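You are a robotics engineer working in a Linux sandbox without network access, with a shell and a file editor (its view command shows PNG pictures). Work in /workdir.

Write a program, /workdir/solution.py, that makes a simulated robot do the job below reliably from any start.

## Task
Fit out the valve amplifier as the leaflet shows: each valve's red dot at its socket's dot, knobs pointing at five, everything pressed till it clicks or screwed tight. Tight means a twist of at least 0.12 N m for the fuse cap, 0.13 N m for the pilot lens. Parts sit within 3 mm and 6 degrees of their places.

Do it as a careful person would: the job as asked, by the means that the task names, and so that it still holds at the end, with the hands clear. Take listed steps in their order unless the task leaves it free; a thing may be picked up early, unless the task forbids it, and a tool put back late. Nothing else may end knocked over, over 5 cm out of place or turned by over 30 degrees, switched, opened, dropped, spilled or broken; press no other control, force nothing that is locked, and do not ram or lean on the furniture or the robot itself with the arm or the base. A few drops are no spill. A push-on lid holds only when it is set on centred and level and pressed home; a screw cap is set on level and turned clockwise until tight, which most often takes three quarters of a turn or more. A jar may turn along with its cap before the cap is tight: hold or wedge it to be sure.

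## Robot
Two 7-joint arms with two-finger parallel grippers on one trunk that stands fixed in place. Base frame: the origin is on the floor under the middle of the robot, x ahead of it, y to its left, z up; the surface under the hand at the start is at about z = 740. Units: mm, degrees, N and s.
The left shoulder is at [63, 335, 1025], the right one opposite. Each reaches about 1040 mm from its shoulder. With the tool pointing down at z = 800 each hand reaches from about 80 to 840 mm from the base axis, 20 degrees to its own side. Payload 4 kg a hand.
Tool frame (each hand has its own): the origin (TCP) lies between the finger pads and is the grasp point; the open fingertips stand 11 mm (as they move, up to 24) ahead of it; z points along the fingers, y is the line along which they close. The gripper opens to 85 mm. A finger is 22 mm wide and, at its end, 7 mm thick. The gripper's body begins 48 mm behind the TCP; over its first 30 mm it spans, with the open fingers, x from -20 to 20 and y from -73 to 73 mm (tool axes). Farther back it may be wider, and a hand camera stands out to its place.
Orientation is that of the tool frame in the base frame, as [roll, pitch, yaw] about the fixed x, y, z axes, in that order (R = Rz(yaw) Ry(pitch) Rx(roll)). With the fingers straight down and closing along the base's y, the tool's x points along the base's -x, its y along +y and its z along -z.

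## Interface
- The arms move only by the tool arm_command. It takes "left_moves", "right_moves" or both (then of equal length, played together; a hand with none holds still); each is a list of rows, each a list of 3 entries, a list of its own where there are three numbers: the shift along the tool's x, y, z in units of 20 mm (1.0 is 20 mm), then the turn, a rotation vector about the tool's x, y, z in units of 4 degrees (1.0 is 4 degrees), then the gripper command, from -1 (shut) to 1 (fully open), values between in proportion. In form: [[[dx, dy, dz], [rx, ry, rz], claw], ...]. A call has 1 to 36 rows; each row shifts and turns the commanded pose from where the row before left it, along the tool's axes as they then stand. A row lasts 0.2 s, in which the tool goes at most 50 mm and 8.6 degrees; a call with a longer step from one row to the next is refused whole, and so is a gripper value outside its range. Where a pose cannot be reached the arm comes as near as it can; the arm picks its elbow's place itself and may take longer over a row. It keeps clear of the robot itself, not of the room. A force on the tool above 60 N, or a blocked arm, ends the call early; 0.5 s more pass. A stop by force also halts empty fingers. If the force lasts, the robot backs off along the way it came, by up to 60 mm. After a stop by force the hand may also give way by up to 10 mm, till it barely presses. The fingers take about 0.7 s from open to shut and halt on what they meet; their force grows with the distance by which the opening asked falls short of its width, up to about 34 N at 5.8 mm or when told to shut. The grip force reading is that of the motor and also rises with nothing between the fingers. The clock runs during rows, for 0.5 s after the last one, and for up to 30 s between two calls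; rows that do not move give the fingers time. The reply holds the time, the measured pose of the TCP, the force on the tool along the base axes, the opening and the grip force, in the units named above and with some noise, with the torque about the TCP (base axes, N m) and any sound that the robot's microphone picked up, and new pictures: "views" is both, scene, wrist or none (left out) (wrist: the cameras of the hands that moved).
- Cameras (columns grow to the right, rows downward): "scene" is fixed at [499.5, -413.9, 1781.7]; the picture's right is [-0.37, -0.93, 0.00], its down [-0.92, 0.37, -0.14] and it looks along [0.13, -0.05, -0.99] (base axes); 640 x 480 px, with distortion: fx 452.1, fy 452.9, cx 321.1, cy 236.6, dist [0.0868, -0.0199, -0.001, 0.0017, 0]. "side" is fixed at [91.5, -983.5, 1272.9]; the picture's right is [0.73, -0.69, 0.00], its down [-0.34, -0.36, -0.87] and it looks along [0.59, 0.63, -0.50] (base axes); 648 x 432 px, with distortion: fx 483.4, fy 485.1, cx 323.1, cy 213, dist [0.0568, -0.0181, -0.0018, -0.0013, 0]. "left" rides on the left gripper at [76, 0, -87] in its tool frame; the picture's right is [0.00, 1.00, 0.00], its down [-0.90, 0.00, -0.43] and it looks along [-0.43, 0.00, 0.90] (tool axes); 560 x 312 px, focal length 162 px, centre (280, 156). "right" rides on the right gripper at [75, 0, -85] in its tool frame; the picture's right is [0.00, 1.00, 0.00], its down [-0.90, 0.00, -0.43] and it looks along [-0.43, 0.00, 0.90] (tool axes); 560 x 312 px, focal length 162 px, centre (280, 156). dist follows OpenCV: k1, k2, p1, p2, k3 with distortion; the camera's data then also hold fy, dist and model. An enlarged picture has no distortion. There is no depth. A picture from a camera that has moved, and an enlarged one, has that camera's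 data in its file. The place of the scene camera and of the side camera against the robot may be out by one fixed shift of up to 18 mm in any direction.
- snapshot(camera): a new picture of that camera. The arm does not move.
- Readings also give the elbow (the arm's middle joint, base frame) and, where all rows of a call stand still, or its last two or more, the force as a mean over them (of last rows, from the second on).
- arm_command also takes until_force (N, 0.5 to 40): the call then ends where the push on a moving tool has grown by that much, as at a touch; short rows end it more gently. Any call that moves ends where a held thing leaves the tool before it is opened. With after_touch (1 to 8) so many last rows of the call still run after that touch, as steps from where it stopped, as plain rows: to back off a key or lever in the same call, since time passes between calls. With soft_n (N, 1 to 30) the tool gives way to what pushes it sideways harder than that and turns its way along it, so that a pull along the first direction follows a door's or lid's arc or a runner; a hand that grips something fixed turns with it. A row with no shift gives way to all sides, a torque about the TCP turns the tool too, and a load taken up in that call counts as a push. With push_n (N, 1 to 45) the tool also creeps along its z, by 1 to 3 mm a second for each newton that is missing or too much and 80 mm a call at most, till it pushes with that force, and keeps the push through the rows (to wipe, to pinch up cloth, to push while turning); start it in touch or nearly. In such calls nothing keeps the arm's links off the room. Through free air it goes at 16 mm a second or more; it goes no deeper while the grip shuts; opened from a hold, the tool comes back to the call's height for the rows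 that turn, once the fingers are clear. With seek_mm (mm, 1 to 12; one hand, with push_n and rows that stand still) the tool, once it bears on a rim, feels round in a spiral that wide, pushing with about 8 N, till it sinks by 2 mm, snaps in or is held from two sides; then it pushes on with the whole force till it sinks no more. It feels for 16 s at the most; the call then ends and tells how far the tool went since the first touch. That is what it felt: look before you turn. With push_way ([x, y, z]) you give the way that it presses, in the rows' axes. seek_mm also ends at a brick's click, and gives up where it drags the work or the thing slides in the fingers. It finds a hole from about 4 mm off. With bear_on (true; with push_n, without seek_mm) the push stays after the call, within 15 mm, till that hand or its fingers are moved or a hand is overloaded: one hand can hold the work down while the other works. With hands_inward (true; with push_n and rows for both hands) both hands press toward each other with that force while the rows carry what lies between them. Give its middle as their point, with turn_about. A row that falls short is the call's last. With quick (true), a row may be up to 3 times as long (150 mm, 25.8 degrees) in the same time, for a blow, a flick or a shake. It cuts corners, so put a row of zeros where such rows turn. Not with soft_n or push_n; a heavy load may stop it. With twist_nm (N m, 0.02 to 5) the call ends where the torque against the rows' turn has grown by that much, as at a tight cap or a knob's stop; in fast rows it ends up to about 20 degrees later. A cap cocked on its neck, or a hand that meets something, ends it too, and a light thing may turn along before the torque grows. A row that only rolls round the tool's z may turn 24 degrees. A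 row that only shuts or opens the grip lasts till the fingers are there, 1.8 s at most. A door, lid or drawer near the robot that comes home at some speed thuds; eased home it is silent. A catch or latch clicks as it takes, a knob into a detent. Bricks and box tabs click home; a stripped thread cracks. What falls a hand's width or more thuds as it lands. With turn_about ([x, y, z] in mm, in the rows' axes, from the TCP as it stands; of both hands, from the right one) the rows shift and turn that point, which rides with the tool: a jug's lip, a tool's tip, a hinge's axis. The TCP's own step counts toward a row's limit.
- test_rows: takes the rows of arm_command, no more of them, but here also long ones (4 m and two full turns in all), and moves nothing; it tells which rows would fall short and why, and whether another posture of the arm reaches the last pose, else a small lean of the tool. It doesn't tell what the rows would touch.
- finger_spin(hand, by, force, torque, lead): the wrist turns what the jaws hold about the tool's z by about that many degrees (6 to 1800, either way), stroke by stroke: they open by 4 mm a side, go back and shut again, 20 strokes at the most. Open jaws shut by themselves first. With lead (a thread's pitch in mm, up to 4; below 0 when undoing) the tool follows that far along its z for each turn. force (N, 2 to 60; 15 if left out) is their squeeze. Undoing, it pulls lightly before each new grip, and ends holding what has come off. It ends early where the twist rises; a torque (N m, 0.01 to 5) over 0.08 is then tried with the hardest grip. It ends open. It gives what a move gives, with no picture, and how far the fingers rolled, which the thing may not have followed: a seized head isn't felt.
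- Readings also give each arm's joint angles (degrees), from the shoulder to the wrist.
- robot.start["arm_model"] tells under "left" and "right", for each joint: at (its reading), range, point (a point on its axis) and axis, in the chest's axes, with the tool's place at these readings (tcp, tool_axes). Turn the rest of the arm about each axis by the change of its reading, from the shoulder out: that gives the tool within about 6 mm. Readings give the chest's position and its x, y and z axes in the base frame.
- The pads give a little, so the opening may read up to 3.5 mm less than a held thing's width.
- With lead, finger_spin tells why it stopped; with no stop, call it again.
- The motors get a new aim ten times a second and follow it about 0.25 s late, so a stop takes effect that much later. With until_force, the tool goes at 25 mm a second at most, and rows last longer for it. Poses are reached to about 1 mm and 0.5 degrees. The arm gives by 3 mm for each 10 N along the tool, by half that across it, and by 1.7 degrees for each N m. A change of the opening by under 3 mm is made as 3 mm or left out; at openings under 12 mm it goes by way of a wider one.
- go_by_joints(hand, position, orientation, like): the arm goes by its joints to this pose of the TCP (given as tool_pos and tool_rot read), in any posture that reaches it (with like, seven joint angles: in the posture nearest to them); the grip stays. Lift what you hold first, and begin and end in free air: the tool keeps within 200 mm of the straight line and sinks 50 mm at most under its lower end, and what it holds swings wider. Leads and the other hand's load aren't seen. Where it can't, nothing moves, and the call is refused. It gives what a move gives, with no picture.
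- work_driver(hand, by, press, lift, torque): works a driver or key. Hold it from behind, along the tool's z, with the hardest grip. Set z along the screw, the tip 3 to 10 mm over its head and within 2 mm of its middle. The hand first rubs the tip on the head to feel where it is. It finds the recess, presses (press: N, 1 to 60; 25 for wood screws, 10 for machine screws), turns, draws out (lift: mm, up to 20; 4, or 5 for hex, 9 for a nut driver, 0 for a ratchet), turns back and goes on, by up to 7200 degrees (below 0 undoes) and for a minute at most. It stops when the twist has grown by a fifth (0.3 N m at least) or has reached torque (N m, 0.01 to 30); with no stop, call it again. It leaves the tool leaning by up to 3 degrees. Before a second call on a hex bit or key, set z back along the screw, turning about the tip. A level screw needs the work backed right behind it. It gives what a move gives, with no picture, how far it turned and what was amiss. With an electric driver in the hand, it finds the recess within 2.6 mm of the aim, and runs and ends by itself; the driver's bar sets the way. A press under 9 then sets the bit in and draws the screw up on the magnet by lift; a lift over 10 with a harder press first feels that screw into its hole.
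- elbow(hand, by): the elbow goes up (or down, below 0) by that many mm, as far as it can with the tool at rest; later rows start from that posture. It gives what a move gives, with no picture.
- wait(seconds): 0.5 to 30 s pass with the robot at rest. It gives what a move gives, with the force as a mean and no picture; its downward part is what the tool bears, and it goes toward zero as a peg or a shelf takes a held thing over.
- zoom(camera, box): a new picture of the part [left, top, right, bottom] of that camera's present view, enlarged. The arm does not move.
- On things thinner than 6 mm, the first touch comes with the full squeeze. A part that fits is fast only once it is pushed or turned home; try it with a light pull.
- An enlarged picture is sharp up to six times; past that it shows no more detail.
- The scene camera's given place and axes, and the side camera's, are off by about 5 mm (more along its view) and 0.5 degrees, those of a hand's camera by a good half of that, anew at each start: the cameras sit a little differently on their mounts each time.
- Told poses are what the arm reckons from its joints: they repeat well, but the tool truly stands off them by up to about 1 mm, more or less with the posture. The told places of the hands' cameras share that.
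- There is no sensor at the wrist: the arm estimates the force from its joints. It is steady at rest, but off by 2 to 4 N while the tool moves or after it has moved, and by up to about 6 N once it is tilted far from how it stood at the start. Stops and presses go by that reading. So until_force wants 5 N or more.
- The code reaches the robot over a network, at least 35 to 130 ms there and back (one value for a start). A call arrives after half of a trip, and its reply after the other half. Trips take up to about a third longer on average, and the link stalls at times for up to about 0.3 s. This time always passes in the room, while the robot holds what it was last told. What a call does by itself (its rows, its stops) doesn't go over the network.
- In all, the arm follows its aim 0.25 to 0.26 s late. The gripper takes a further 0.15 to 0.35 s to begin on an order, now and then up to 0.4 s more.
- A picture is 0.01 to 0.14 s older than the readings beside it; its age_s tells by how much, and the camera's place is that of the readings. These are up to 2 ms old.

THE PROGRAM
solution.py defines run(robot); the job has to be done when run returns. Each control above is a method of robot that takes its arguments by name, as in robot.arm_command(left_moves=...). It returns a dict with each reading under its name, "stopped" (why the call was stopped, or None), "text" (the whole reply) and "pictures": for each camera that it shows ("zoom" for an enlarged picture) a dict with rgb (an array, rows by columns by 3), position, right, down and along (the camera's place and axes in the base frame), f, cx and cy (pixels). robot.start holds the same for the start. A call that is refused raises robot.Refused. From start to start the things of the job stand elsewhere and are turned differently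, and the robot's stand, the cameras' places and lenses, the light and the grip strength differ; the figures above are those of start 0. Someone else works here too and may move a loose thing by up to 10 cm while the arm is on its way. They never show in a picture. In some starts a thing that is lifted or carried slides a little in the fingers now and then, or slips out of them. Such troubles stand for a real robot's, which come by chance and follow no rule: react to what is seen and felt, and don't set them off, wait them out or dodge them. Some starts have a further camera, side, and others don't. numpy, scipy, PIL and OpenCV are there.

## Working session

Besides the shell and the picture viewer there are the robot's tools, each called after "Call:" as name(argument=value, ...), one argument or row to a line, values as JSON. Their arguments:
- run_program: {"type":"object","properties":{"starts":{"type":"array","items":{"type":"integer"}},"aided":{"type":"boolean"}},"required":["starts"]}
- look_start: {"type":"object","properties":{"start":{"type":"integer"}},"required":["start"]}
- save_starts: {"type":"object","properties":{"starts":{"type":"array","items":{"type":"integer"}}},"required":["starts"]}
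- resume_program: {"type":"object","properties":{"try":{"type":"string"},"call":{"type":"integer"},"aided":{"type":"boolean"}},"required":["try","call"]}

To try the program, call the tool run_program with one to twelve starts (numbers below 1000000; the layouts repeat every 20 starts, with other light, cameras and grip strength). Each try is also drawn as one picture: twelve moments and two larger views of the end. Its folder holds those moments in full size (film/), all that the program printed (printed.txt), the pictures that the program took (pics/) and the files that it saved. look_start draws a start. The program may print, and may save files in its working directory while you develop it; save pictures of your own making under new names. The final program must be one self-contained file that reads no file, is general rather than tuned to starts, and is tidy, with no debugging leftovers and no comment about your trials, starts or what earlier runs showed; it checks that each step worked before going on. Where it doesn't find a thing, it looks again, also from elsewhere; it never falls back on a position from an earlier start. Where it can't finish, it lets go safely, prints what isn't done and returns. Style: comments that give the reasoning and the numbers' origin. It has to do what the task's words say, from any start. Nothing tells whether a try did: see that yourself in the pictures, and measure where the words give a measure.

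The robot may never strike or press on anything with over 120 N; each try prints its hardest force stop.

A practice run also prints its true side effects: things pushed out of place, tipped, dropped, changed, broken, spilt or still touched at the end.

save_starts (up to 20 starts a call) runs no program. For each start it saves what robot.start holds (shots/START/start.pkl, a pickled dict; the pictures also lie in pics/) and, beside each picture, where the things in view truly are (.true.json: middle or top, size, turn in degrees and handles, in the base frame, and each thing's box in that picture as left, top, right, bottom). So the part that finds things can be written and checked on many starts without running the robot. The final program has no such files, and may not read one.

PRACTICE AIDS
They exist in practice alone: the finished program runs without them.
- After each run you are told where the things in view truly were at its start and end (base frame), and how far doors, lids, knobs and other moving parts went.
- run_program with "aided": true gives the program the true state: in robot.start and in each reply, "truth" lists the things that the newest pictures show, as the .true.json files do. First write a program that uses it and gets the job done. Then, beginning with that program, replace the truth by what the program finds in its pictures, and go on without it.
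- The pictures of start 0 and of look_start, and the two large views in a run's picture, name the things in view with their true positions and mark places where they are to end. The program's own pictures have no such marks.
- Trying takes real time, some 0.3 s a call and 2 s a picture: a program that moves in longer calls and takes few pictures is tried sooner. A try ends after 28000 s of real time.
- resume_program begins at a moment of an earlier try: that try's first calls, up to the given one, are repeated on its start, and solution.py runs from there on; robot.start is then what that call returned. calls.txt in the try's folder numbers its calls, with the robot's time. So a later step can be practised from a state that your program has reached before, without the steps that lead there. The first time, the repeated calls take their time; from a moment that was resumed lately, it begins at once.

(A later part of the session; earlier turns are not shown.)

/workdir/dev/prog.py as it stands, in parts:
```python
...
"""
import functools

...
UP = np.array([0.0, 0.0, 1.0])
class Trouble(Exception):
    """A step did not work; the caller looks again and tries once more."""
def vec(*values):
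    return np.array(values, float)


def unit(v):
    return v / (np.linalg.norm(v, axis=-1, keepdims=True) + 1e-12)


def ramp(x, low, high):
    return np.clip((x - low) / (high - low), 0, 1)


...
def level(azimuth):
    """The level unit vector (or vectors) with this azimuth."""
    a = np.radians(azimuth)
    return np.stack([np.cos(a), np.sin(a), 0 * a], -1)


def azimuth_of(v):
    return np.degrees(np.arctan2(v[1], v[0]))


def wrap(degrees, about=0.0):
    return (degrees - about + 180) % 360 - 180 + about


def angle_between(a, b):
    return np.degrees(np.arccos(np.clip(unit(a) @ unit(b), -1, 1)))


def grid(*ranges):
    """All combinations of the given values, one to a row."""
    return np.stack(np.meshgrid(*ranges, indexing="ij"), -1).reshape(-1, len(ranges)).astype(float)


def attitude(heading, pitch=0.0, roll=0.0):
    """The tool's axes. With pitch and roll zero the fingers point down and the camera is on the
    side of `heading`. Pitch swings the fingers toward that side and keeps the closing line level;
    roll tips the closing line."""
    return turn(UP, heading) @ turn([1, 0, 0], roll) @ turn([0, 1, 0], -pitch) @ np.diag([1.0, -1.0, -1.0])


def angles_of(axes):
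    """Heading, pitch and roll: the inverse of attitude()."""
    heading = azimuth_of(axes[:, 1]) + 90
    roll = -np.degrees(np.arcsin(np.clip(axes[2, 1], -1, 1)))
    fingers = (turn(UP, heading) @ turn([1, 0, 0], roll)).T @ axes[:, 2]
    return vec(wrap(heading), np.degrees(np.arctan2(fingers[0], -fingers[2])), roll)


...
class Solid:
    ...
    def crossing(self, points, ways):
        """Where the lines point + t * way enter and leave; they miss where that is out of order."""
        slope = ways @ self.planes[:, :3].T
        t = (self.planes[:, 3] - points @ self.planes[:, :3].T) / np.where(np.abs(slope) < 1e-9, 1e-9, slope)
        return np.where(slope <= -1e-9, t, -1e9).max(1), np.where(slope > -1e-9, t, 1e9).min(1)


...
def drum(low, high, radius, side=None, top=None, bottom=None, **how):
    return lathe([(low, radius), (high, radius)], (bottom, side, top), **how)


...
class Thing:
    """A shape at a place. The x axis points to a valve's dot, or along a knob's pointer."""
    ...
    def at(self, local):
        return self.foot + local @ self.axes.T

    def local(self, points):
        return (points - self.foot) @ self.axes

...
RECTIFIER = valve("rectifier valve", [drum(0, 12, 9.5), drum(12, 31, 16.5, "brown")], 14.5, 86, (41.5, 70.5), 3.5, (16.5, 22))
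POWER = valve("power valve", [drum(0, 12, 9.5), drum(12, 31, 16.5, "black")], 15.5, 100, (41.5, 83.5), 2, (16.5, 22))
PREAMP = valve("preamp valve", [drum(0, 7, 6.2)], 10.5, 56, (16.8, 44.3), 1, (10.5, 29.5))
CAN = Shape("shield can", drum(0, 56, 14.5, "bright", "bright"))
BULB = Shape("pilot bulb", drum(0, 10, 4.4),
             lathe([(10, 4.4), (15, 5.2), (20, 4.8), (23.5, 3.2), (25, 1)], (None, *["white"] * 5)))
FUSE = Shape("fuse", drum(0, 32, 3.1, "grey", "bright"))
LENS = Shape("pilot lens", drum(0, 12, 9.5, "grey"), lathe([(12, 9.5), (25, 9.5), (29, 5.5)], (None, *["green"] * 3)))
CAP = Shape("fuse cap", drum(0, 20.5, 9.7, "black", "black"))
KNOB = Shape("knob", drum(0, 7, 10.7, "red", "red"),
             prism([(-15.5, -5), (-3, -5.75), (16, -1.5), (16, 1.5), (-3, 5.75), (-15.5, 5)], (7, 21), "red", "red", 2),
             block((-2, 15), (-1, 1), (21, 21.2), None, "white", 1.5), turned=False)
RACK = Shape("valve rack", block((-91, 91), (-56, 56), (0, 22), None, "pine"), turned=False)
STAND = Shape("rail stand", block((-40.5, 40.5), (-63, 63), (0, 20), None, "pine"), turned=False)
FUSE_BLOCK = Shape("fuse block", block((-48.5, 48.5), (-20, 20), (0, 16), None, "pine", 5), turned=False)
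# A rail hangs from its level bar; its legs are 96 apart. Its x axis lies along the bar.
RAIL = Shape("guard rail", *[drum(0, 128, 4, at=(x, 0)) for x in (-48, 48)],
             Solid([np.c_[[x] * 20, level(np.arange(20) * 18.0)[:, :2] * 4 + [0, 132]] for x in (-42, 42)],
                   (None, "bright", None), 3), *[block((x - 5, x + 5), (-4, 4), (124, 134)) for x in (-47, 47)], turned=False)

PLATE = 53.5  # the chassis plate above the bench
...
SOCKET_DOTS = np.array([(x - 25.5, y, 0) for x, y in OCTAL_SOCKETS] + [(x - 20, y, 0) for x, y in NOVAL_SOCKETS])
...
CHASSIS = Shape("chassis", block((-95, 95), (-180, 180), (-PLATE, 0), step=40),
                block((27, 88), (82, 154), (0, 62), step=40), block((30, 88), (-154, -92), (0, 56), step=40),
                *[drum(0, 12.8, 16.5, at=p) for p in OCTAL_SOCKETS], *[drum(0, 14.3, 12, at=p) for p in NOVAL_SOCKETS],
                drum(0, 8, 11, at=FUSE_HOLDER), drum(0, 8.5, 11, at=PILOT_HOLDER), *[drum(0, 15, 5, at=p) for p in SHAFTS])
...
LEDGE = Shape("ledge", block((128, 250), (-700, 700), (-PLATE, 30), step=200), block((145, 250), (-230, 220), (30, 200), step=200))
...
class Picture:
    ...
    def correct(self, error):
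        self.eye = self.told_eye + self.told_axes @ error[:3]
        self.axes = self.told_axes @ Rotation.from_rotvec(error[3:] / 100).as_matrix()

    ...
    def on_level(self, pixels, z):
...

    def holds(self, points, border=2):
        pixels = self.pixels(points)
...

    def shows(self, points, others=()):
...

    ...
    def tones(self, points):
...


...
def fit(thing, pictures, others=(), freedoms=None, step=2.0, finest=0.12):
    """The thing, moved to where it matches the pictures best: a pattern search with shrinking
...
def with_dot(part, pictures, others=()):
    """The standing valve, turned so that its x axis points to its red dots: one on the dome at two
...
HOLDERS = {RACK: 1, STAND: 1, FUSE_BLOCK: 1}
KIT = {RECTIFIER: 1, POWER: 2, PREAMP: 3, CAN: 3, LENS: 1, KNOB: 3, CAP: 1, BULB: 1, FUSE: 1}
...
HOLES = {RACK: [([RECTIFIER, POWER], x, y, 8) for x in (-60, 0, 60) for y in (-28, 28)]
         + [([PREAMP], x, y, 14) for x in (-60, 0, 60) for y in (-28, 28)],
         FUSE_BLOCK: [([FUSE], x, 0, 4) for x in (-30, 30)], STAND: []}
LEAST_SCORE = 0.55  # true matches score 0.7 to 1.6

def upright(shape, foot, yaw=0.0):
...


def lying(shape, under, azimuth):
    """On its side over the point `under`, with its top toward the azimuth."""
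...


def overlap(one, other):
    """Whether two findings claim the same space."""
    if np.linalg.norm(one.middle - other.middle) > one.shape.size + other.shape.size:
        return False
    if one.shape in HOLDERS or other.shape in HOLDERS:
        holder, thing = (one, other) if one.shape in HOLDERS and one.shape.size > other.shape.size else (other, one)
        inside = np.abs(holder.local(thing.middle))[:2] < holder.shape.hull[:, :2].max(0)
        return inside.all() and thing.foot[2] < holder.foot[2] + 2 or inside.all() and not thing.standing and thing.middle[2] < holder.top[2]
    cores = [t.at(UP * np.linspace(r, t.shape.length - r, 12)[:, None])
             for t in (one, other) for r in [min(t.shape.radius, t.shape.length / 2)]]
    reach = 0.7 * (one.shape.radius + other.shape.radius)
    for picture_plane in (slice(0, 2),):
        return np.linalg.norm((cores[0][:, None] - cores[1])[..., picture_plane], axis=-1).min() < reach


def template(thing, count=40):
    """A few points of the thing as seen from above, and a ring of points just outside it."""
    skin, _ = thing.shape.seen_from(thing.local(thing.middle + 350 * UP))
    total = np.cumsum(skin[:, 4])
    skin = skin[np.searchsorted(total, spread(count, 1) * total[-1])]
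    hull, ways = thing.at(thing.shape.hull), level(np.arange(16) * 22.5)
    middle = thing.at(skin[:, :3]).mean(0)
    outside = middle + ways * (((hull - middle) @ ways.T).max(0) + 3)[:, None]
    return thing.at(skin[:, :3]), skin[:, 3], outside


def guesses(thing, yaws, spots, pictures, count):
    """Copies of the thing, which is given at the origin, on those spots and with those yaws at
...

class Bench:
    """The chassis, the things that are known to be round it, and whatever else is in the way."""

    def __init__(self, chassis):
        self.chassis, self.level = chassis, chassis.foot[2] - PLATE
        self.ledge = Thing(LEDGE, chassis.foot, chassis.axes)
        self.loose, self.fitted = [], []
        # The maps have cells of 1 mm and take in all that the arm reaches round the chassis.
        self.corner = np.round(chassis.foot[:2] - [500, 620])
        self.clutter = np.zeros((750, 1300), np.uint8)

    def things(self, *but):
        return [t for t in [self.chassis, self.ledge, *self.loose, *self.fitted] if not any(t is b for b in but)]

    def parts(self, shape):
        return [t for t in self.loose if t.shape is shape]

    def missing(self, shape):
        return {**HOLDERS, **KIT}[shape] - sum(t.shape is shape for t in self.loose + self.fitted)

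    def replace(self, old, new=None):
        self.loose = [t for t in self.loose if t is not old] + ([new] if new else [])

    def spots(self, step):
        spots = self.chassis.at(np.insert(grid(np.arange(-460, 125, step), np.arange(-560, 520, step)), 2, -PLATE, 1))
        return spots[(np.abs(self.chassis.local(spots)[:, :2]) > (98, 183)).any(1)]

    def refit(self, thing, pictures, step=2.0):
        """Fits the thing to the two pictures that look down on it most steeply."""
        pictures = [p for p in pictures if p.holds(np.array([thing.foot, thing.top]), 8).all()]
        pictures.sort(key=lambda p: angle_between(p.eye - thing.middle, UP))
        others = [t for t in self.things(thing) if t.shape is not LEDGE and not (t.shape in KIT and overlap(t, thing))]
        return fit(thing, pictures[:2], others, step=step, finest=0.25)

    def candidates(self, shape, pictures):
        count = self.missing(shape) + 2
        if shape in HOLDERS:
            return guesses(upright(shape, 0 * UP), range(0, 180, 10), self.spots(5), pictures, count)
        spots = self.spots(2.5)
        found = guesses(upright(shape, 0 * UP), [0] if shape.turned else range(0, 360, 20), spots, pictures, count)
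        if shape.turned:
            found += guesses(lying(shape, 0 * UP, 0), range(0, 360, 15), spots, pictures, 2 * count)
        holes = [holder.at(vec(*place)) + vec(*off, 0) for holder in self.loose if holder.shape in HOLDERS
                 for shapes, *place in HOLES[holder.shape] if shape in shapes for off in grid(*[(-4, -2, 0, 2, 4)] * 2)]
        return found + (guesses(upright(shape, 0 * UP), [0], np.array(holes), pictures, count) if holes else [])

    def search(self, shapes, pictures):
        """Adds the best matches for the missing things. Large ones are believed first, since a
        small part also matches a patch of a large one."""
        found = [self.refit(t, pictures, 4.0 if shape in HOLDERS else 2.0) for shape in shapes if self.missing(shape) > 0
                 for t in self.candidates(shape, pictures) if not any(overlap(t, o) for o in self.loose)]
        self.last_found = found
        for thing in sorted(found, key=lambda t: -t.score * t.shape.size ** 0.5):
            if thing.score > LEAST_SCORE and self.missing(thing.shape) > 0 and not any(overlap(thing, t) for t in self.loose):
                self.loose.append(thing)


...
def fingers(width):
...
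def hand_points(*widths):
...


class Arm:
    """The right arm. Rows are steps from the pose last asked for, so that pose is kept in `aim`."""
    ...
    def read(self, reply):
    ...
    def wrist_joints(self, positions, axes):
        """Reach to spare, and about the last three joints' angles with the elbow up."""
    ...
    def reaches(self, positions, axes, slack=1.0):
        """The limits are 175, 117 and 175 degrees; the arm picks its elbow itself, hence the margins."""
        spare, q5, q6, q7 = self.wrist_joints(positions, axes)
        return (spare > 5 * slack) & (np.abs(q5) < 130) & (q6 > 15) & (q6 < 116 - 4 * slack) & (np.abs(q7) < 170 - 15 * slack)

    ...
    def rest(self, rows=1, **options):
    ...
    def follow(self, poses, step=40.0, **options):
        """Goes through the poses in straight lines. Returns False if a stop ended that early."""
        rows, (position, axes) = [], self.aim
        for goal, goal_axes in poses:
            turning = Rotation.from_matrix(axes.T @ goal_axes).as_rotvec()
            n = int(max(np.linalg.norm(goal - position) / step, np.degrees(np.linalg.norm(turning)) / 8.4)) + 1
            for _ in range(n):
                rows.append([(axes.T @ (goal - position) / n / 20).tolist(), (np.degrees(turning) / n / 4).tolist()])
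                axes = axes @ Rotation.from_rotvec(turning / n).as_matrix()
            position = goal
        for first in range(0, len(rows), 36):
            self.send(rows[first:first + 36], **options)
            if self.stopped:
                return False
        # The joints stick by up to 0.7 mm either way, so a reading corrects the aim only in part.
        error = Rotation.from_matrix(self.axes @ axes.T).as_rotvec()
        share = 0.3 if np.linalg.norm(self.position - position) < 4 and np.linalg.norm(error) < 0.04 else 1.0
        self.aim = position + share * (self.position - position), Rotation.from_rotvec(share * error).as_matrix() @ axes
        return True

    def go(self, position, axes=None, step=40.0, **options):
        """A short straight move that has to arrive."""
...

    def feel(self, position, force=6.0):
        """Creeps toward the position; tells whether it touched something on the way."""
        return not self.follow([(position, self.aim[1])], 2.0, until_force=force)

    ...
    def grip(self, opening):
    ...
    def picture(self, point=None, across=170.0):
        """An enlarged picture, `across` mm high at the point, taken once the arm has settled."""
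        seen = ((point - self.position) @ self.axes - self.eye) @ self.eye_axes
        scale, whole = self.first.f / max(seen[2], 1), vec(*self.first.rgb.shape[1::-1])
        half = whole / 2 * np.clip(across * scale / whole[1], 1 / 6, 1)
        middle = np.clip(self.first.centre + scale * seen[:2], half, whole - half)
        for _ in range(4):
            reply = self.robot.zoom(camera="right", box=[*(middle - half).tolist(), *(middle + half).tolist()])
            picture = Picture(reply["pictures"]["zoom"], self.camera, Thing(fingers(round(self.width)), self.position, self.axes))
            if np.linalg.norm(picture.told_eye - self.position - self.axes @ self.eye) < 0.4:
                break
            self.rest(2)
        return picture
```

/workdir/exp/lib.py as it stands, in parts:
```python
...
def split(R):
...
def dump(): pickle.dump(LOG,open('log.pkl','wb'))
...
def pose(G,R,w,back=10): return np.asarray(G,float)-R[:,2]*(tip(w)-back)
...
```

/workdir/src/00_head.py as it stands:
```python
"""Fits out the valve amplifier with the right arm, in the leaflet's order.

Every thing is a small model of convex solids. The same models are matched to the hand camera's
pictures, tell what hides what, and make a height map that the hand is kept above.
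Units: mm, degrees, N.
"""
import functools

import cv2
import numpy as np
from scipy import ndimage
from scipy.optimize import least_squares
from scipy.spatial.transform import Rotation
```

```bash
cd /workdir; cat runs/018*/log.txt; python3 mont.py v/a.png 4 0.8 runs/018*/pics/*zoom.png; ls runs/018*/pics | wc -l
```

```text
at [ 411.4 -830.5  992.2] [ 0.01 -0.5   0.73] [ 0.24 22.1   0.09]  [126.05 -21.89  66.52  72.52] ['right_joint angles: [-62.2, 36.5, 5.3, 69.0, -25.4, 67.6, 74.9]']
  zoom [-0.82 -0.28  0.1 ] 0.088
  zoom [-0.42  0.1   0.1 ] 0.089
  zoom [-0.42  0.1   0.1 ] 0.083
  zoom [-0.42  0.1   0.1 ] 0.099
at [ 411.5 -599.   991.2] [ 0.11  1.   -0.27] [ 0.  22.2 -0. ]  [167.34 -22.95  46.94  62.85] ['right_joint angles: [-47.7, 11.7, 1.7, 108.7, -23.5, 47.1, 63.6]']
  zoom [-0.43 -0.1  -0.17] 0.079
  zoom [-0.72 -0.1  -0.3 ] 0.096
  zoom [-0.72 -0.1  -0.3 ] 0.08
  zoom [-0.72 -0.1  -0.3 ] 0.097
at [ 411.6 -369.5  991.2] [ 0.21  0.5  -0.27] [ 0.02 22.1  -0.19]  [77.54 -5.65 36.23 13.31] ['right_joint angles: [-25.8, -3.5, -15.0, 125.4, -8.0, 36.5, 16.1]']
  zoom [-0.32 -0.17 -0.1 ] 0.103
at [ 411.7 -139.4  991. ] [ 0.31  0.6  -0.47] [-0.1 21.9 -0. ]  [125.37  20.3   42.62 -52.18] ['right_joint angles: [0.7, 8.0, -42.2, 115.8, 28.7, 45.1, -60.2]']
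  zoom [-0.39 -0.13  0.44] 0.101
  zoom [-0.69  0.19 -0.06] 0.094
  zoom [-0.69  0.19 -0.06] 0.078
  zoom [-0.59  0.19 -0.06] 0.082
at [ 682.4 -140.   990.9] [ 1.01  0.   -0.57] [-0.06 21.6   0.09]  [136.27   9.17  53.19 -24.75] ['right_joint angles: [3.3, 39.0, -32.7, 70.9, 35.0, 58.6, -40.9]']
  zoom [-1.16  0.02  0.14] 0.095
  zoom [-0.59  0.29  0.04] 0.079
  zoom [-0.59  0.29  0.04] 0.106
  zoom [-0.69  0.29 -0.06] 0.089
at [ 681.8 -369.3  991.2] [ 0.41  0.7  -0.27] [ 0.07 22.    0.19]  [168.21  -2.58  47.66   5.97] ['right_joint angles: [-26.4, 35.7, -38.0, 79.0, 27.9, 51.4, -15.6]']
  zoom [-0.61 -1.3  -0.53] 0.079
  zoom [-0.5   0.32  0.07] 0.086
  zoom [-0.5   0.22  0.07] 0.09
  zoom [-0.5   0.22  0.07] 0.107
at [ 681.7 -600.2  991.5] [ 0.31 -0.2   0.03] [ 0.05 21.9   0.37]  [107.05 -12.36  58.32  33.02] ['right_joint angles: [-47.2, 46.0, -42.7, 62.2, 24.9, 60.3, 11.4]']
  zoom [-0.79 -0.13 -0.56] 0.096
  zoom [-0.59 -0.08 -0.06] 0.09
  zoom [-0.59 -0.08 -0.06] 0.084
  zoom [-0.59 -0.08 -0.06] 0.1
at [ 688.9 -807.   991.7] [-0.33 -0.31  0.23] [-37.18  22.1   -0.19]  [16.27  0.21 74.55 -0.05] ['right_joint angles: [-42.0, 60.9, -27.6, 23.3, 26.6, 76.1, -5.9]']
  zoom [-0.32  0.33  0.4 ] 0.094
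  zoom [-0.3   0.34 -0.06] 0.078
  zoom [-0.45  0.36  0.  ] 0.095
  zoom [-0.45  0.46  0.  ] 0.088
at [ 708.8 -500.6  923.1] [-0.33 -0.6   0.  ] [-0.23 25.   -0.27]  [162.01 -11.55  38.72  25.41] ['right_joint angles: [-38.7, 45.5, -39.2, 77.4, 31.8, 42.4, -4.9]']
  zoom [-0.17  1.01  0.4 ] 0.083
  zoom [-0.27 -0.29 -0.2 ] 0.1
  zoom [-0.27 -0.29 -0.2 ] 0.093
  zoom [-0.27 -0.29 -0.2 ] 0.077
at [ 727.8 -519.8  927.1] [0.29 0.01 0.72] [69.93 20.1   0.09]  [ 14.02 -20.08  94.03  93.41] ['right_joint angles: [-32.2, 70.3, -57.1, 21.3, 32.7, 95.0, 82.0]']
  zoom [-0.04 -0.16 -0.29] 0.087
at [ 750.  -478.2  927. ] [0.64 0.07 0.62] [-100.07   20.1     0.09]  [  0.2   20.71 104.97 -91.41] ['right_joint angles: [-3.7, 73.9, -7.1, 2.3, 27.8, 105.1, -91.4]']
  zoom [-0.45  0.4   0.11] 0.087
  zoom [-0.51  0.26  0.13] 0.08
  zoom [-0.51  0.26  0.13] 0.097
  zoom [-0.51  0.26  0.13] 0.091
at [ 703.9 -500.4  844.3] [ 0.1  -0.4   0.23] [-0.07 34.8  -0.25]  [232.24 -52.3   13.91  68.09] ['right_joint angles: [-40.8, 48.8, -34.6, 94.2, 55.4, 14.7, -26.9]']
  zoom [-0.5  -0.17  0.11] 0.098
  zoom [-0.5  -0.3  -0.09] 0.082
  zoom [-0.5  -0.3  -0.09] 0.109
  zoom [-0.5  -0.3  -0.09] 0.102
at [ 648.9 -500.6  890.4] [ 0.03 -0.6   0.85] [ 0.  50.2 -0. ]  [ 125.43 -133.28   27.47  153.99] ['right_joint angles: [-27.7, 35.6, -2.2, 116.7, 46.0, -26.5, -24.5]']
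  zoom [-0.54 -0.2  -0.29] 0.101
  zoom [-0.44 -0.05 -0.19] 0.095
  zoom [-0.44 -0.05 -0.29] 0.078
  zoom [-0.44  0.05 -0.19] 0.082
100
```

View /workdir/v/a.png

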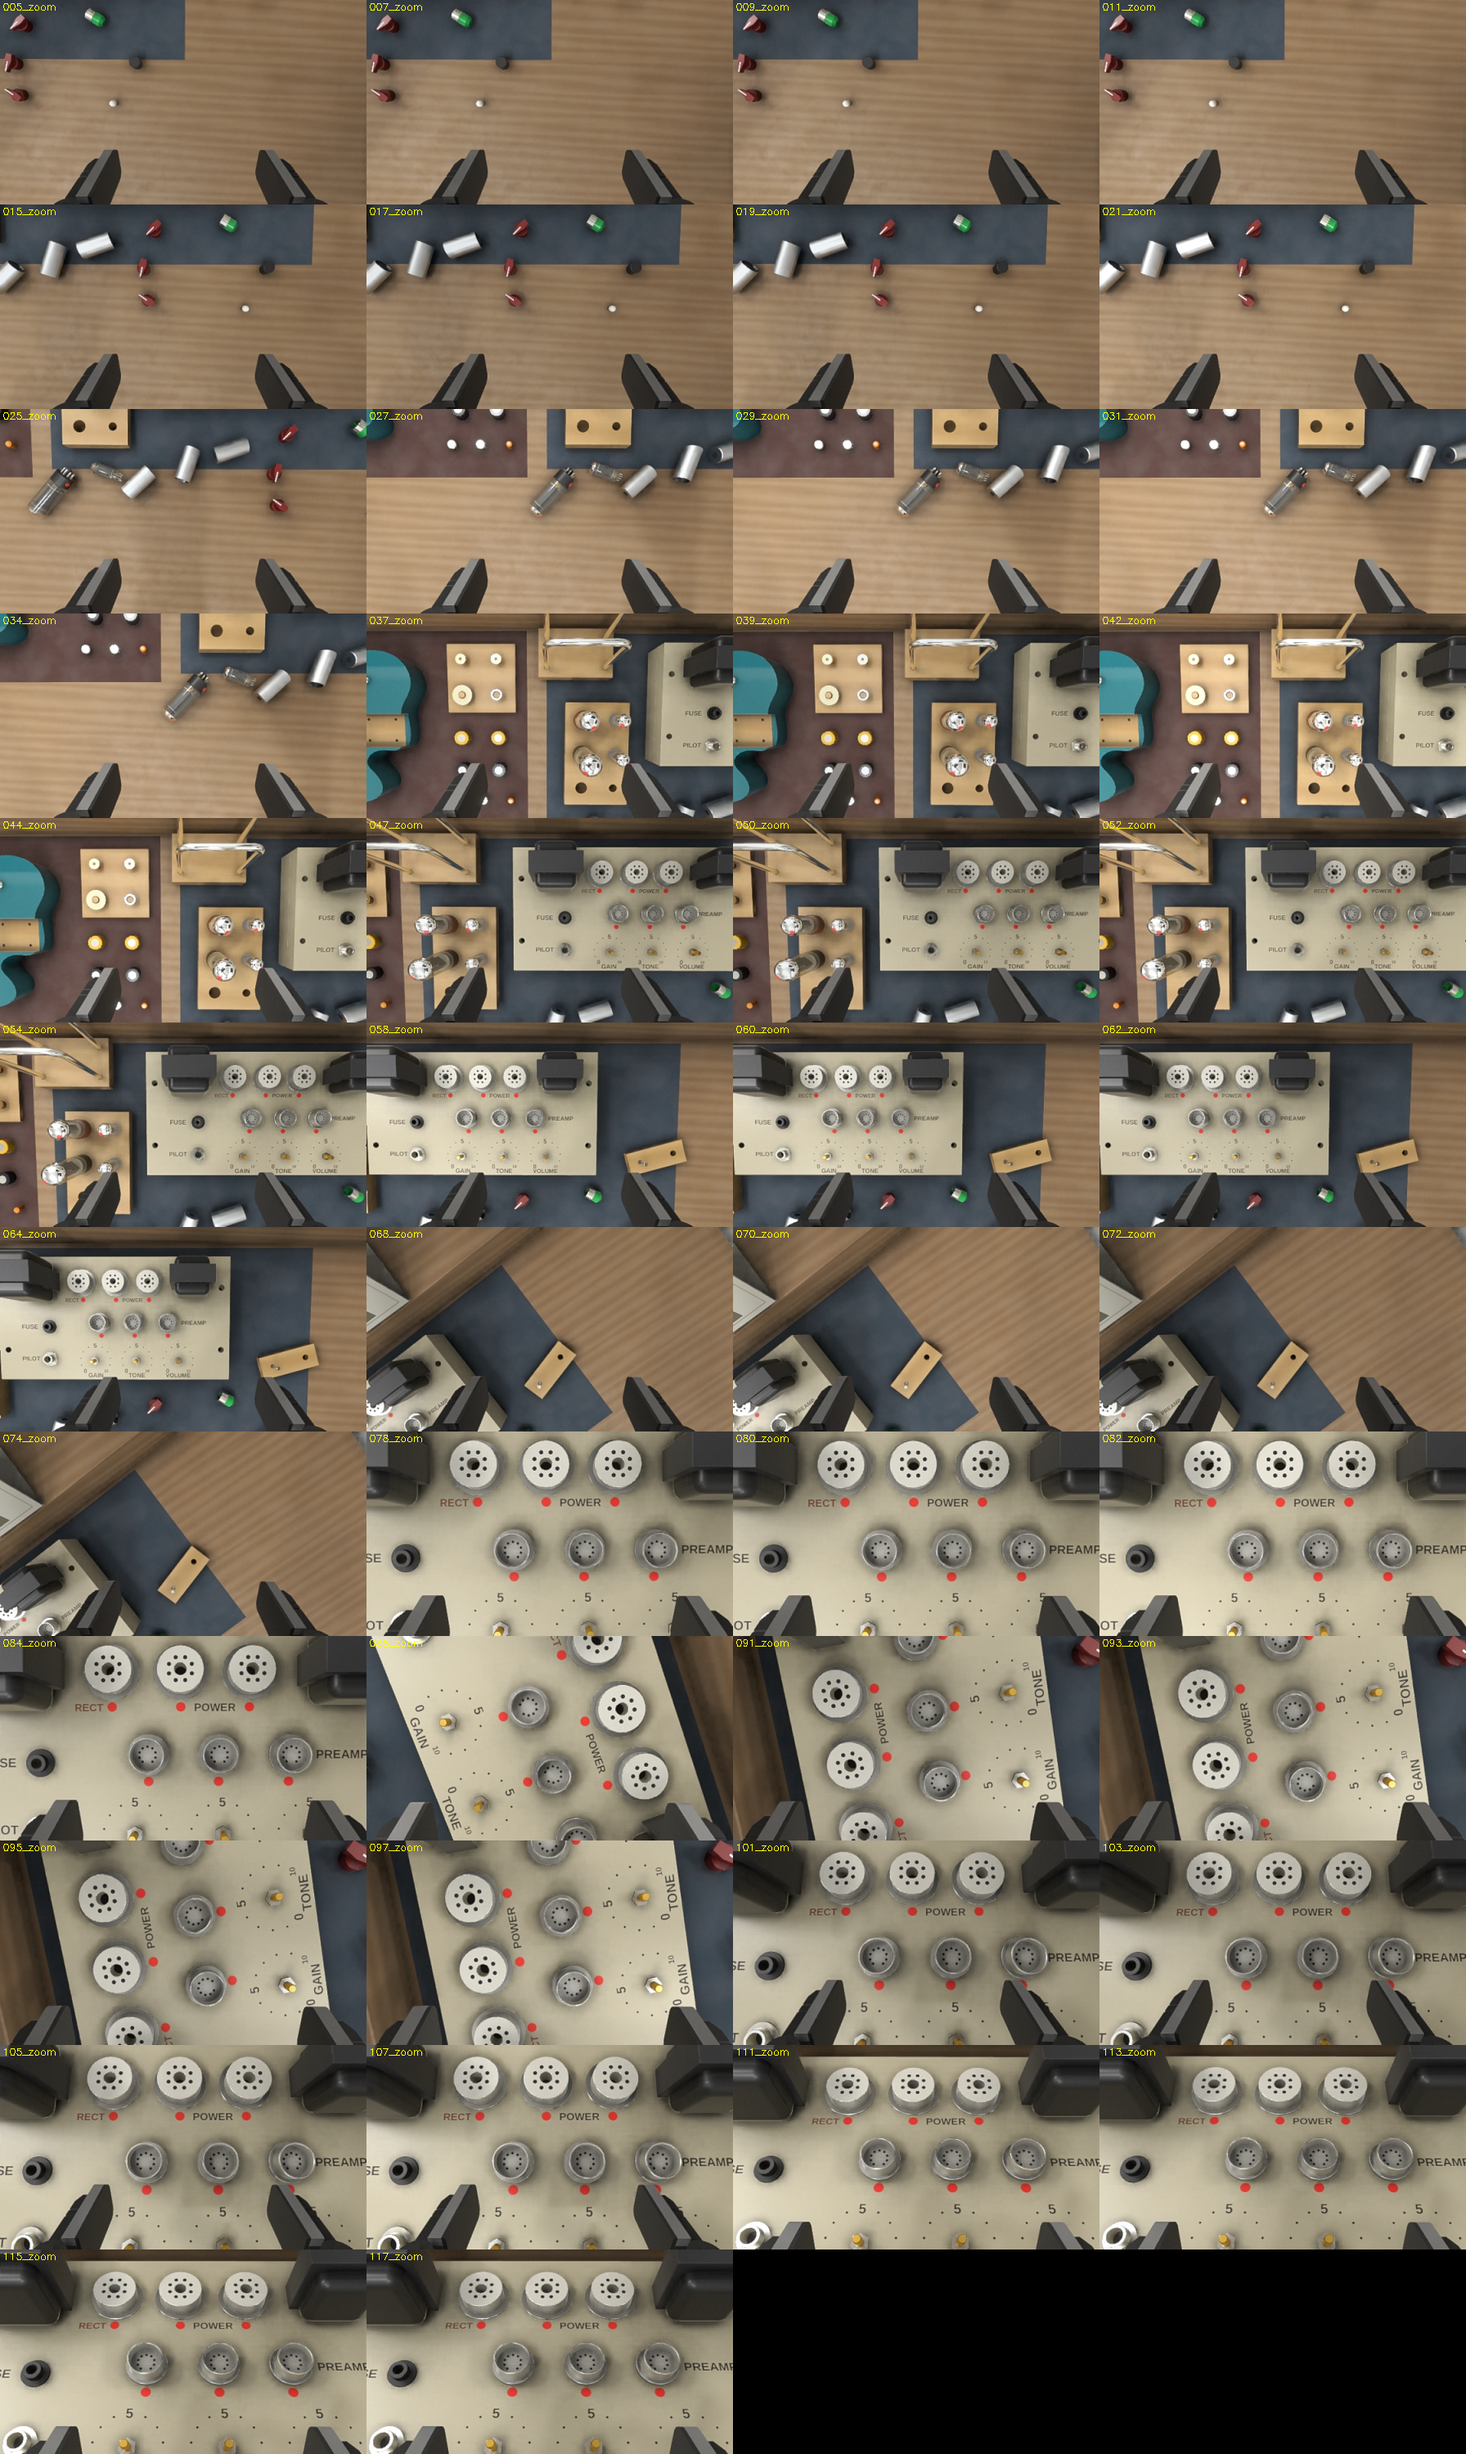

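```bash
cd /workdir; python3 - <<'EOF'
s=open('src/50_arm.py').read()
a=s.index('        for _ in range(4):\n            reply = self.robot.zoom')
s=s[:a]+'''        reply = self.robot.zoom(camera="right", box=[*(middle - half).tolist(), *(middle + half).tolist()])
        return Picture(reply["pictures"]["zoom"], self.camera, Thing(fingers(round(self.width)), self.position, self.axes))
'''
s=s.replace('"""An enlarged picture, `across` mm high at the point, taken once the arm has settled."""','"""An enlarged picture that is `across` mm high at the point."""')
s=s.replace('''        for first in range(0, len(rows), 36):''','''        rows += [[[0, 0, 0], [0, 0, 0]]] * 2  # the arm is still creeping half a second after its last step
        for first in range(0, len(rows), 36):''')
s=s.replace("(np.abs(q5) < 130) & (q6 > 15)","(np.abs(q5) < 125 - 15 * slack) & (q6 > 18 + 8 * slack)")
open('src/50_arm.py','w').write(s)
s=open('src/25_parts.py').read()
s=s.replace('drum(0, 128, 4, at','drum(0, 130, 4, at').replace('[0, 132]]','[0, 136]]').replace('(124, 134)','(128, 138)')
open('src/25_parts.py','w').write(s)

s=open('src/40_bench.py').read()
a=s.index('def overlap'); b=s.index('def template')
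s=s[:a]+'''def covers(thing, points, border=0.0):
    """Which of the points lie over or under the thing."""
    outline = cv2.convexHull(thing.at(thing.shape.hull)[:, :2].astype(np.float32))[:, 0]
    outward = unit((np.roll(outline, -1, 0) - outline) @ [[0, -1], [1, 0]])
    covered = np.linalg.norm(points[:, :2] - thing.middle[:2], axis=1) < thing.shape.size + border
    covered[covered] = (points[covered, :2] @ outward.T - np.sum(outward * outline, 1)).max(1) < border
    return covered


def overlap(one, other):
    """Whether two findings claim the same space. A part may stand in a holder or lie on it."""
    small, large = sorted((one, other), key=lambda t: t.shape.size)
    if large.shape in HOLDERS and small.shape not in HOLDERS:
        return small.foot[2] < large.foot[2] + 2 + small.shape.radius * (not small.standing) and covers(large, small.middle[None])[0]
    core = small.at(UP * np.linspace(0.25, 0.75, 3)[:, None] * small.shape.length)
    return covers(large, core, 0.3 * small.shape.radius * small.shape.turned).any()


'''+s[b:]
a=s.index('class Bench')
s=s[:a]+'''class Bench:
    """The chassis, the things that are known to be round it, and whatever else is in the way."""

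    def __init__(self, chassis):
        self.chassis, self.level = chassis, chassis.foot[2] - PLATE
        self.ledge = Thing(LEDGE, chassis.foot, chassis.axes)
        self.loose, self.fitted = [], []
        self.clutter, self.common = np.zeros(MAP_SIZE // 2, bool), None

    def things(self, *but):
        return [t for t in [self.chassis, self.ledge, *self.loose, *self.fitted] if t not in but]

    def parts(self, *shapes):
        return [t for t in self.loose if t.shape in shapes]

    def missing(self, shape):
        return {**HOLDERS, **KIT}[shape] - sum(t.shape is shape for t in self.loose + self.fitted)

    def replace(self, old, new=None):
        self.loose = [t for t in self.loose if t is not old] + ([new] if new else [])

    def free_spots(self, step, leftmost):
        spots = self.chassis.at(np.insert(grid(np.arange(-470, 125, step), np.arange(-540, leftmost, step)), 2, -PLATE, 1))
        for thing in [self.chassis, *self.loose]:
            spots = spots[~covers(thing, spots)]
        return spots

    def refit(self, thing, pictures, step=2.0):
        """Fits the thing to the two pictures that look down on it most steeply."""
        pictures = [p for p in pictures if p.shows(np.array([thing.foot, thing.middle, thing.top])).all()]
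        pictures.sort(key=lambda p: angle_between(p.eye - thing.middle, UP))
        return fit(thing, pictures[:2], self.things(thing, self.ledge), step=step, finest=0.25)

    def candidates(self, shape, pictures):
        # From 390 mm left of the chassis on lie the guitar's own knobs; only valves and cans roll so far.
        count, leftmost = self.missing(shape) + 2, 520 if shape.length > 50 else 390
        if shape in HOLDERS:
            return guesses(upright(shape, 0 * UP), range(0, 180, 10), self.free_spots(5, leftmost), pictures, count)
        spots = self.free_spots(2.5, leftmost)
        found = guesses(upright(shape, 0 * UP), [0] if shape.turned else range(0, 360, 20), spots, pictures, count)
        if shape.turned and shape not in (CAP, BULB, FUSE):
            found += guesses(lying(shape, 0 * UP, 0), range(0, 360, 15), spots, pictures, 2 * count)
        holes = [holder.at(vec(*place)) + vec(*off, 0) for holder in self.parts(*HOLDERS)
                 for shapes, *place in HOLES[holder.shape] if shape in shapes for off in grid(*[(-4, -2, 0, 2, 4)] * 2)]
        return found + (guesses(upright(shape, 0 * UP), [0], np.array(holes), pictures, count) if holes else [])

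    def search(self, pictures):
        """Adds the best matches for the missing things. Large and plain ones go first, since a small
        part also matches a patch of a large one; the two big valves compete with each other."""
        for shapes in ([RACK], [STAND], [FUSE_BLOCK], [LENS], [KNOB], [RECTIFIER, POWER], [CAN], [PREAMP], [CAP], [FUSE], [BULB]):
            found = [self.refit(t, pictures, 4.0 if shape in HOLDERS else 2.0) for shape in shapes if self.missing(shape) > 0
                     for t in self.candidates(shape, pictures) if not any(overlap(t, o) for o in self.loose)]
            self.last_found += found
            for thing in sorted(found, key=lambda t: -t.score):
                if thing.score < LEAST_SCORE or self.missing(thing.shape) < 1 or any(overlap(thing, t) for t in self.loose):
                    continue
                if thing.shape.dot and thing.standing and not with_dot(thing, pictures):
                    continue
                self.loose.append(thing)
                if thing.shape is STAND:
                    self.loose = [t for t in self.loose if t.shape is not RAIL] + [
                        upright(RAIL, thing.at(vec(x, 0, 4)), thing.yaw + 90) for x in (-24, 24)]

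    def update(self, pictures):
        """Checks the known things in these pictures, looks for the missing ones and maps the rest."""
        self.last_found = []
        for thing in self.parts(*HOLDERS, *KIT):
            steep = [p for p in pictures if angle_between(p.eye - thing.middle, UP) < 35]
            found = self.refit(thing, steep)
            if found.score > -1:
                self.replace(thing, found if found.score > LEAST_SCORE - 0.1 else None)
        self.search(pictures)
        self.map_clutter(pictures)

    def map_clutter(self, pictures):
        """The bench and the mats are the common colours; any other patch is something standing there."""
        cells = np.insert(grid(*[np.arange(0, n, 2) for n in MAP_SIZE]) + MAP_CORNER + 0.5, 2, self.level + 12, 1)
        slant = np.array([np.where(p.holds(cells), np.linalg.norm(unit(p.eye - cells)[:, :2], axis=1), 1) for p in pictures])
        views = []
        for i, picture in enumerate(pictures):
            mine = np.flatnonzero((slant.argmin(0) == i) & (slant[i] < 0.55))
            mine = mine[:len(mine) // 100 * 100]
            if len(mine):
                colour = picture.tones(cells[mine].reshape(-1, 100, 3)).reshape(-1, 3)[:, 1:]
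                views.append((picture, mine, tuple(np.clip(colour * 50 + 50, 0, 99).astype(int).T)))
        if self.common is None:
            counts = np.zeros((100, 100))
            for _, mine, bins in views:
                np.add.at(counts, bins, ~covers(self.chassis, cells[mine], 20) & (self.chassis.local(cells[mine])[:, 0] < 120))
            self.common = ndimage.binary_dilation(counts > 0.002 * counts.sum(), iterations=2)
        odd = self.clutter.ravel().copy()
        for picture, mine, bins in views:
            odd[mine] = ~self.common[bins]
            mine = mine[odd[mine]]
            odd[mine] = picture.shows(cells[mine], self.things(self.ledge))
        self.clutter = ndimage.binary_opening(odd.reshape(self.clutter.shape), np.ones((3, 3)))
'''
s=s.replace('''LEAST_SCORE =''','''MAP_CORNER, MAP_SIZE = vec(150, -1100), np.array([850, 1300])  # the right arm's part of the bench
LEAST_SCORE =''')
open('src/40_bench.py','w').write(s)
EOF
cat > src/45_relief.py <<'EOF'
@functools.lru_cache(64)
def heights_of(thing):
    """For each solid of the thing: the map's cells under it and the height of its top there."""
    found = []
    for solid in thing.shape.solids:
        corners = thing.at(solid.corners)[:, :2] - MAP_CORNER
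        low, high = np.clip([corners.min(0), corners.max(0) + 2], 0, MAP_SIZE).astype(int)
        cells = grid(np.arange(low[0], high[0]), np.arange(low[1], high[1]))
        enter, leave = solid.crossing(thing.local(np.insert(cells + MAP_CORNER, 2, 0, 1)), thing.axes[2:])
        found.append((tuple(cells[leave > enter].astype(int).T), leave[leave > enter]))
    return found


class Relief:
    """Heights above the bench in cells of 1 mm, grown sideways by each of MARGINS. What is above
    them is clear, and stays clear on the way straight up."""

    MARGINS = (1, 2, 3, 5, 10)

    def __init__(self, level_z, things=(), clutter=None):
        self.level = level_z
        heights = np.zeros(MAP_SIZE, np.uint8)
        if clutter is not None:
            heights[:] = 25 * np.kron(clutter, np.ones((2, 2), np.uint8))  # the guitar's knobs and their block
            heights[:, -150:] = 100  # the guitar
        for thing in things:
            for cells, top in heights_of(thing):
                heights[cells] = np.maximum(heights[cells], np.clip(np.ceil(top - level_z), 0, 255))
        self.grown = {m: cv2.dilate(heights, cv2.getStructuringElement(cv2.MORPH_ELLIPSE, (2 * m + 1,) * 2)) for m in self.MARGINS}

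    def under(self, points, margin):
        cells = np.clip(np.rint(points[..., :2] - MAP_CORNER.astype(np.float32)).astype(np.int32), 0, MAP_SIZE - 1)
        return self.level + self.grown[margin][cells[..., 0], cells[..., 1]]

    def gaps(self, points, positions, axes, margin):
        """For each tool pose, how far the tool's points are above the grown relief."""
        gaps = []
        for i in range(0, len(positions), 100):
            placed = np.float32(points) @ np.float32(axes[i:i + 100].transpose(0, 2, 1)) + np.float32(positions[i:i + 100, None])
            gaps += list((placed[..., 2] - self.under(placed, margin)).min(1))
        return np.array(gaps)

    def room(self, points, positions, axes):
        """For each tool pose, the widest margin (up to 5) that it keeps; 0 if it would touch."""
        room, clear = np.zeros(len(positions)), np.arange(len(positions))
        for margin in self.MARGINS[:-1]:
            clear = clear[self.gaps(points, positions[clear], axes[clear], margin) > 1 + 0.2 * margin]
            room[clear] = margin
        return room
EOF
cat > src/60_looking.py <<'EOF'
# ---------------------------------------------------------------- getting about and looking


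def red_dots(picture):
    """The middles of the small round red patches, in pixels."""
    r, g = np.float32(picture.rgb.transpose(2, 0, 1)[:2])
    count, labels, boxes, _ = cv2.connectedComponentsWithStats(np.uint8((r - g > 0.3 * (r + g + 10)) & (r > 90)))
    found = []
    for i in range(1, count):
        x, y, w, h, area = boxes[i]
        if area >= max(12, 0.6 * w * h) and min(x, y) > 3 and x + w < r.shape[1] - 3 and y + h < r.shape[0] - 3:
            near = np.s_[y - 3:y + h + 3, x - 3:x + w + 3]
            redness, inside = (r - g)[near], labels[near] == i
            weight = ramp(redness, np.median(redness[~inside]), np.percentile(redness[inside], 70))
            found.append(vec(*ndimage.center_of_mass(weight * ndimage.binary_dilation(inside, iterations=2))[::-1]) + (x - 3, y - 3))
    return np.array(found).reshape(-1, 2)


def chassis_in(pictures, level_z):
    """The chassis, from the pattern of the six red dots at its sockets; None if no picture has it."""
    best, least = None, 6 * 4.0
    for picture in pictures:
        dots = picture.on_level(red_dots(picture), level_z + PLATE)
        for first, third in itertools.permutations(dots, 2):
            guess = upright(CHASSIS, 0 * UP, azimuth_of(first - third) - 90)
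            guess.foot = (first + third) / 2 - guess.at(SOCKET_DOTS[1])
            misfit = np.linalg.norm(guess.at(SOCKET_DOTS)[:, None] - dots, axis=-1).min(1).sum()
            if misfit < least:
                best, least = guess, misfit
    return best


def calibrate(chassis, pictures, camera):
    """Finds the chassis' place and the camera's error together, from the dots seen from all round."""
    seen = []
    for picture in pictures:
        pixels = red_dots(picture)
        off = np.linalg.norm(picture.on_level(pixels, chassis.foot[2])[:, None] - chassis.at(SOCKET_DOTS), axis=-1)
        if (off.min(1) < 16).any():
            seen.append((picture, pixels[off.min(1) < 16], off.argmin(1)[off.min(1) < 16]))

    def misses(x):
        dots = upright(CHASSIS, x[6:9], x[9]).at(SOCKET_DOTS)
        for picture in pictures:
            picture.correct(x[:6])
        return np.concatenate([(np.linalg.norm(p.on_level(pixels, x[8]) - dots[which], axis=1, keepdims=True) * 0
                                + p.on_level(pixels, x[8]) - dots[which])[:, :2].ravel() for p, pixels, which in seen])

    result = least_squares(misses, np.r_[camera.error, chassis.foot, chassis.yaw], loss="soft_l1", f_scale=0.3)
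    if len(seen) < 4 or np.median(np.abs(misses(result.x))) > 1:
        raise Trouble("the sockets' dots don't agree between the pictures")
    camera.error, chassis = result.x[:6], upright(CHASSIS, result.x[6:9], result.x[9])
    # The plate is the colour reference: a warm grey, with 5 % more red and 14 % less blue than green.
    plate = chassis.at(np.insert(grid(np.arange(-90, 20, 6), np.arange(-170, 170, 6)), 2, 0, 1))
    colours = [p.rgb[tuple(np.int32(p.pixels(plate[p.shows(plate)])).T[::-1])] for p, _, _ in seen]
    camera.neutral = (np.median(np.concatenate(colours), 0) + 3) * np.exp([-0.05, 0, 0.145])
    return chassis


class Scout:
    """Moves the hand about above the bench and keeps the knowledge of the bench up to date."""

    def __init__(self, robot):
        self.robot, self.arm = robot, Arm(robot)
        self.bench, self.held, self.reliefs = None, None, {}

    def relief(self, *but):
        if not self.bench:
            return Relief(740)  # the level that the robot is told
        key = (*self.bench.things(*but), self.bench.clutter.tobytes())
        if key not in self.reliefs:
            self.reliefs = {**dict(list(self.reliefs.items())[-3:]), key: Relief(self.bench.level, key[:-1], self.bench.clutter)}
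        return self.reliefs[key]

    def route(self, start, end, points, relief):
        """Poses that lead from above one pose to above the other, 22 mm clear of everything. The
        hand may turn either way round, and tilt early or late, to keep within its joints."""
        begin, finish = angles_of(start[1]), angles_of(end[1])
        short = wrap(finish[0] - begin[0])
        for swing, power in itertools.product((short, short - np.sign(short) * 360), (1, 3, 1 / 3)):
            change = vec(swing, *(finish - begin)[1:])
            t = np.linspace(0, 1, int(max(np.linalg.norm(end[0] - start[0]) / 30, np.abs(change).sum() / 7)) + 2)
            axes = np.array([attitude(*begin + change * [s, s ** power, s ** power]) for s in t])
            positions = start[0] + t[:, None] * (end[0] - start[0])
            low = positions[:, 2] + (points @ axes[:, 2].T).min(0) - relief.level - 25  # above a stray lying part
            z = positions[:, 2] + np.maximum(0, 22 - np.minimum(relief.gaps(points, positions, axes, 10), low))
            z = ndimage.maximum_filter1d(z, 3)
            positions[:, 2] = np.minimum(np.maximum.accumulate(z), np.maximum.accumulate(z[::-1])[::-1])
            last_joint = self.arm.wrist_joints(positions, axes)[3]
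            if self.arm.reaches(positions, axes, 0)[1:].all() and np.abs(np.diff(last_joint)).max() < 90:
                return list(zip(positions, axes))
        return None

    def travel(self, position, axes, *but):
        """Straight up, across, and straight down to the pose."""
        arm, relief = self.arm, self.relief(*but)
        points = hand_points(arm.width)
        if self.held:
            points = np.r_[points, self.held.at(self.held.shape.hull[::3])]
        poses = self.route(arm.aim, (position, axes), points, relief)
        if not poses:
            middle = (arm.shoulder + vec(450, -150, -50), attitude(-20, 10))  # the middle of the arm's ranges
            legs = self.route(arm.aim, middle, points, relief), self.route(middle, (position, axes), points, relief)
            if not all(legs):
                raise Trouble("the arm has no way there")
            poses = legs[0] + legs[1]
        if not arm.follow(poses, 45):
            raise Trouble(arm.stopped)
        if np.linalg.norm(arm.position - poses[-1][0]) > 6 or Rotation.from_matrix(arm.axes @ axes.T).magnitude() > 0.06:
            arm.by_joints(*poses[-1])
        if np.linalg.norm(arm.aim[0] - position) > 1:
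            arm.go(position, axes, 25)

    def look(self, point, across, *offsets):
        """A picture of the point, with the camera at about the first of these offsets from it that
        can be had. Farther off and nearer to the robot will do where the arm must."""
        arm = self.arm
        inward = -level(azimuth_of(point - arm.shoulder))
        choices = grid(range(len(offsets)), (1, 1.2, 1.5), (0, 40, 90, 160), range(-180, 180, 30), (-10, 5, 15, 25, 35, 45))
        eyes = point + np.array(offsets)[choices[:, 0].astype(int)] * choices[:, 1:2] + inward * choices[:, 2:3]
        known = {tuple(a): attitude(*a) for a in np.unique(choices[:, 3:], axis=0)}
        axes = np.array([known[tuple(a)] for a in choices[:, 3:]])
        positions = eyes - axes @ arm.eye
        seen = np.einsum("ni,nij->nj", unit(point - eyes), axes) @ arm.eye_axes
        # The fingers begin 12 degrees below the picture's middle.
        good = arm.reaches(positions, axes) & (seen[:, 1] < 0.03) & (seen[:, 2] > 0.85)
        cost = choices[:, :3] @ [1, 3, 0.03] + np.abs(wrap(choices[:, 3] - angles_of(arm.axes)[0])) / 150 + np.abs(choices[:, 4] - 15) / 40
        for i in sorted(np.flatnonzero(good), key=lambda i: cost[i]):
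            if self.relief().gaps(hand_points(arm.width), positions[i:i + 1], axes[i:i + 1], 10)[0] > 22:
                self.travel(positions[i], axes[i])
                return arm.picture(point, across)
        raise Trouble("the camera can't get there")

    def sweep(self, shift=0.0):
        """Twelve pictures from 350 mm up that cover the right arm's part of the bench."""
        self.arm.grip(85)
        z = self.bench.level if self.bench else 740
        return [self.look(vec(x + shift, y + shift, z), 300, 360 * UP)
                for x, ys in ((430, 1), (600, -1), (770, 1)) for y in (-830, -600, -370, -140)[::ys]]

    def find_chassis(self):
        for shift in (0, -50, 40):
            pictures = self.sweep(shift)
            chassis = chassis_in(pictures, 740)
            if chassis:
                break
        else:
            raise Trouble("the chassis is not to be seen")
        self.bench, middle = Bench(chassis), chassis.at(SOCKET_DOTS.mean(0))
        close = []
        # Turning the camera shows its sideways error; near and slanting views its error in depth.
        for heading, pitch, offset in ((0, 25, (0, 0, 240)), (70, 25, (0, 20, 240)), (-100, 25, (0, -20, 240)),
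                                       (0, 22, (0, 0, 175)), (0, 38, (-80, 0, 240))):
            axes = attitude(heading, pitch)
            self.travel(middle + offset - axes @ self.arm.eye, axes)
            close.append(self.arm.picture(middle, 150))
        self.bench = Bench(calibrate(chassis, pictures + close, self.arm.camera))
        self.bench.update(pictures)
EOF
python3 - <<'EOF'
s=open('/workdir/src/60_looking.py').read()
s=s.replace('''np.concatenate([(np.linalg.norm(p.on_level(pixels, x[8]) - dots[which], axis=1, keepdims=True) * 0
                                + p.on_level(pixels, x[8]) - dots[which])[:, :2].ravel() for p, pixels, which in seen])''','''np.concatenate([(p.on_level(pixels, x[8]) - dots[which])[:, :2].ravel() for p, pixels, which in seen])''')
open('/workdir/src/60_looking.py','w').write(s)
s=open('/workdir/src/50_arm.py').read()
s=s.replace('''    def feel(self''','''    def by_joints(self, position, axes):
        """Goes to the pose in a fresh posture, when rows have led a joint to its limit."""
        line, (_, q5, q6, q7) = position - self.shoulder, self.wrist_joints(position, axes)
        self.read(self.robot.go_by_joints(
            hand="right", position=position.tolist(), orientation=Rotation.from_matrix(axes).as_euler("xyz", degrees=True).tolist(),
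            like=[float(q) for q in (azimuth_of(line), 45, 0, 70, q5, q6, q7)]))
        self.aim = self.position, self.axes

    def feel(self''')
open('/workdir/src/50_arm.py','w').write(s)
EOF
sed -i 's/^import functools/import functools\nimport itertools/' src/00_head.py
cat > exp/e14.py <<'EOF'
import pickle,time
np.set_printoptions(precision=2,suppress=True,linewidth=200)
def say(*a): print(*a,file=open('log.txt','a'))
def run(robot):
    s=robot.start; R=Rotation.from_euler('xyz',s['left_tool_rot'],degrees=True).as_matrix()
    robot.arm_command(left_moves=[[list(map(float,R.T@(vec(380,480,1080)-s['left_tool_pos'])/16/20)),[0,0,0],1]]*16,views='none')
    LOG=[]; TR={}
    class Rb:
        def __getattr__(s,n): return getattr(robot,n)
        def zoom(s,**k):
            r=robot.zoom(**k); a=J.arm; LOG.append(dict(r['pictures']['zoom'],tp=a.position,tR=a.axes,w=a.width))
            say(a.position,angles_of(a.axes),np.array(a.wrist_joints(a.position,a.axes)),[l for l in a.text.split('\n') if 'right_joint' in l or 'clock' in l],time.time()%1000)
            return r
    J=Scout(Rb()); Bench.update=lambda *a:0
    J.find_chassis(); say(J.arm.camera.error,J.arm.camera.neutral,J.bench.chassis.foot,J.bench.chassis.yaw)
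    LOG.append((J.arm.camera.error,J.arm.camera.neutral,J.bench.chassis.foot,J.bench.chassis.yaw)); pickle.dump(LOG,open('log.pkl','wb'))
EOF
./mk.sh e14
```

```text
(no output)
```

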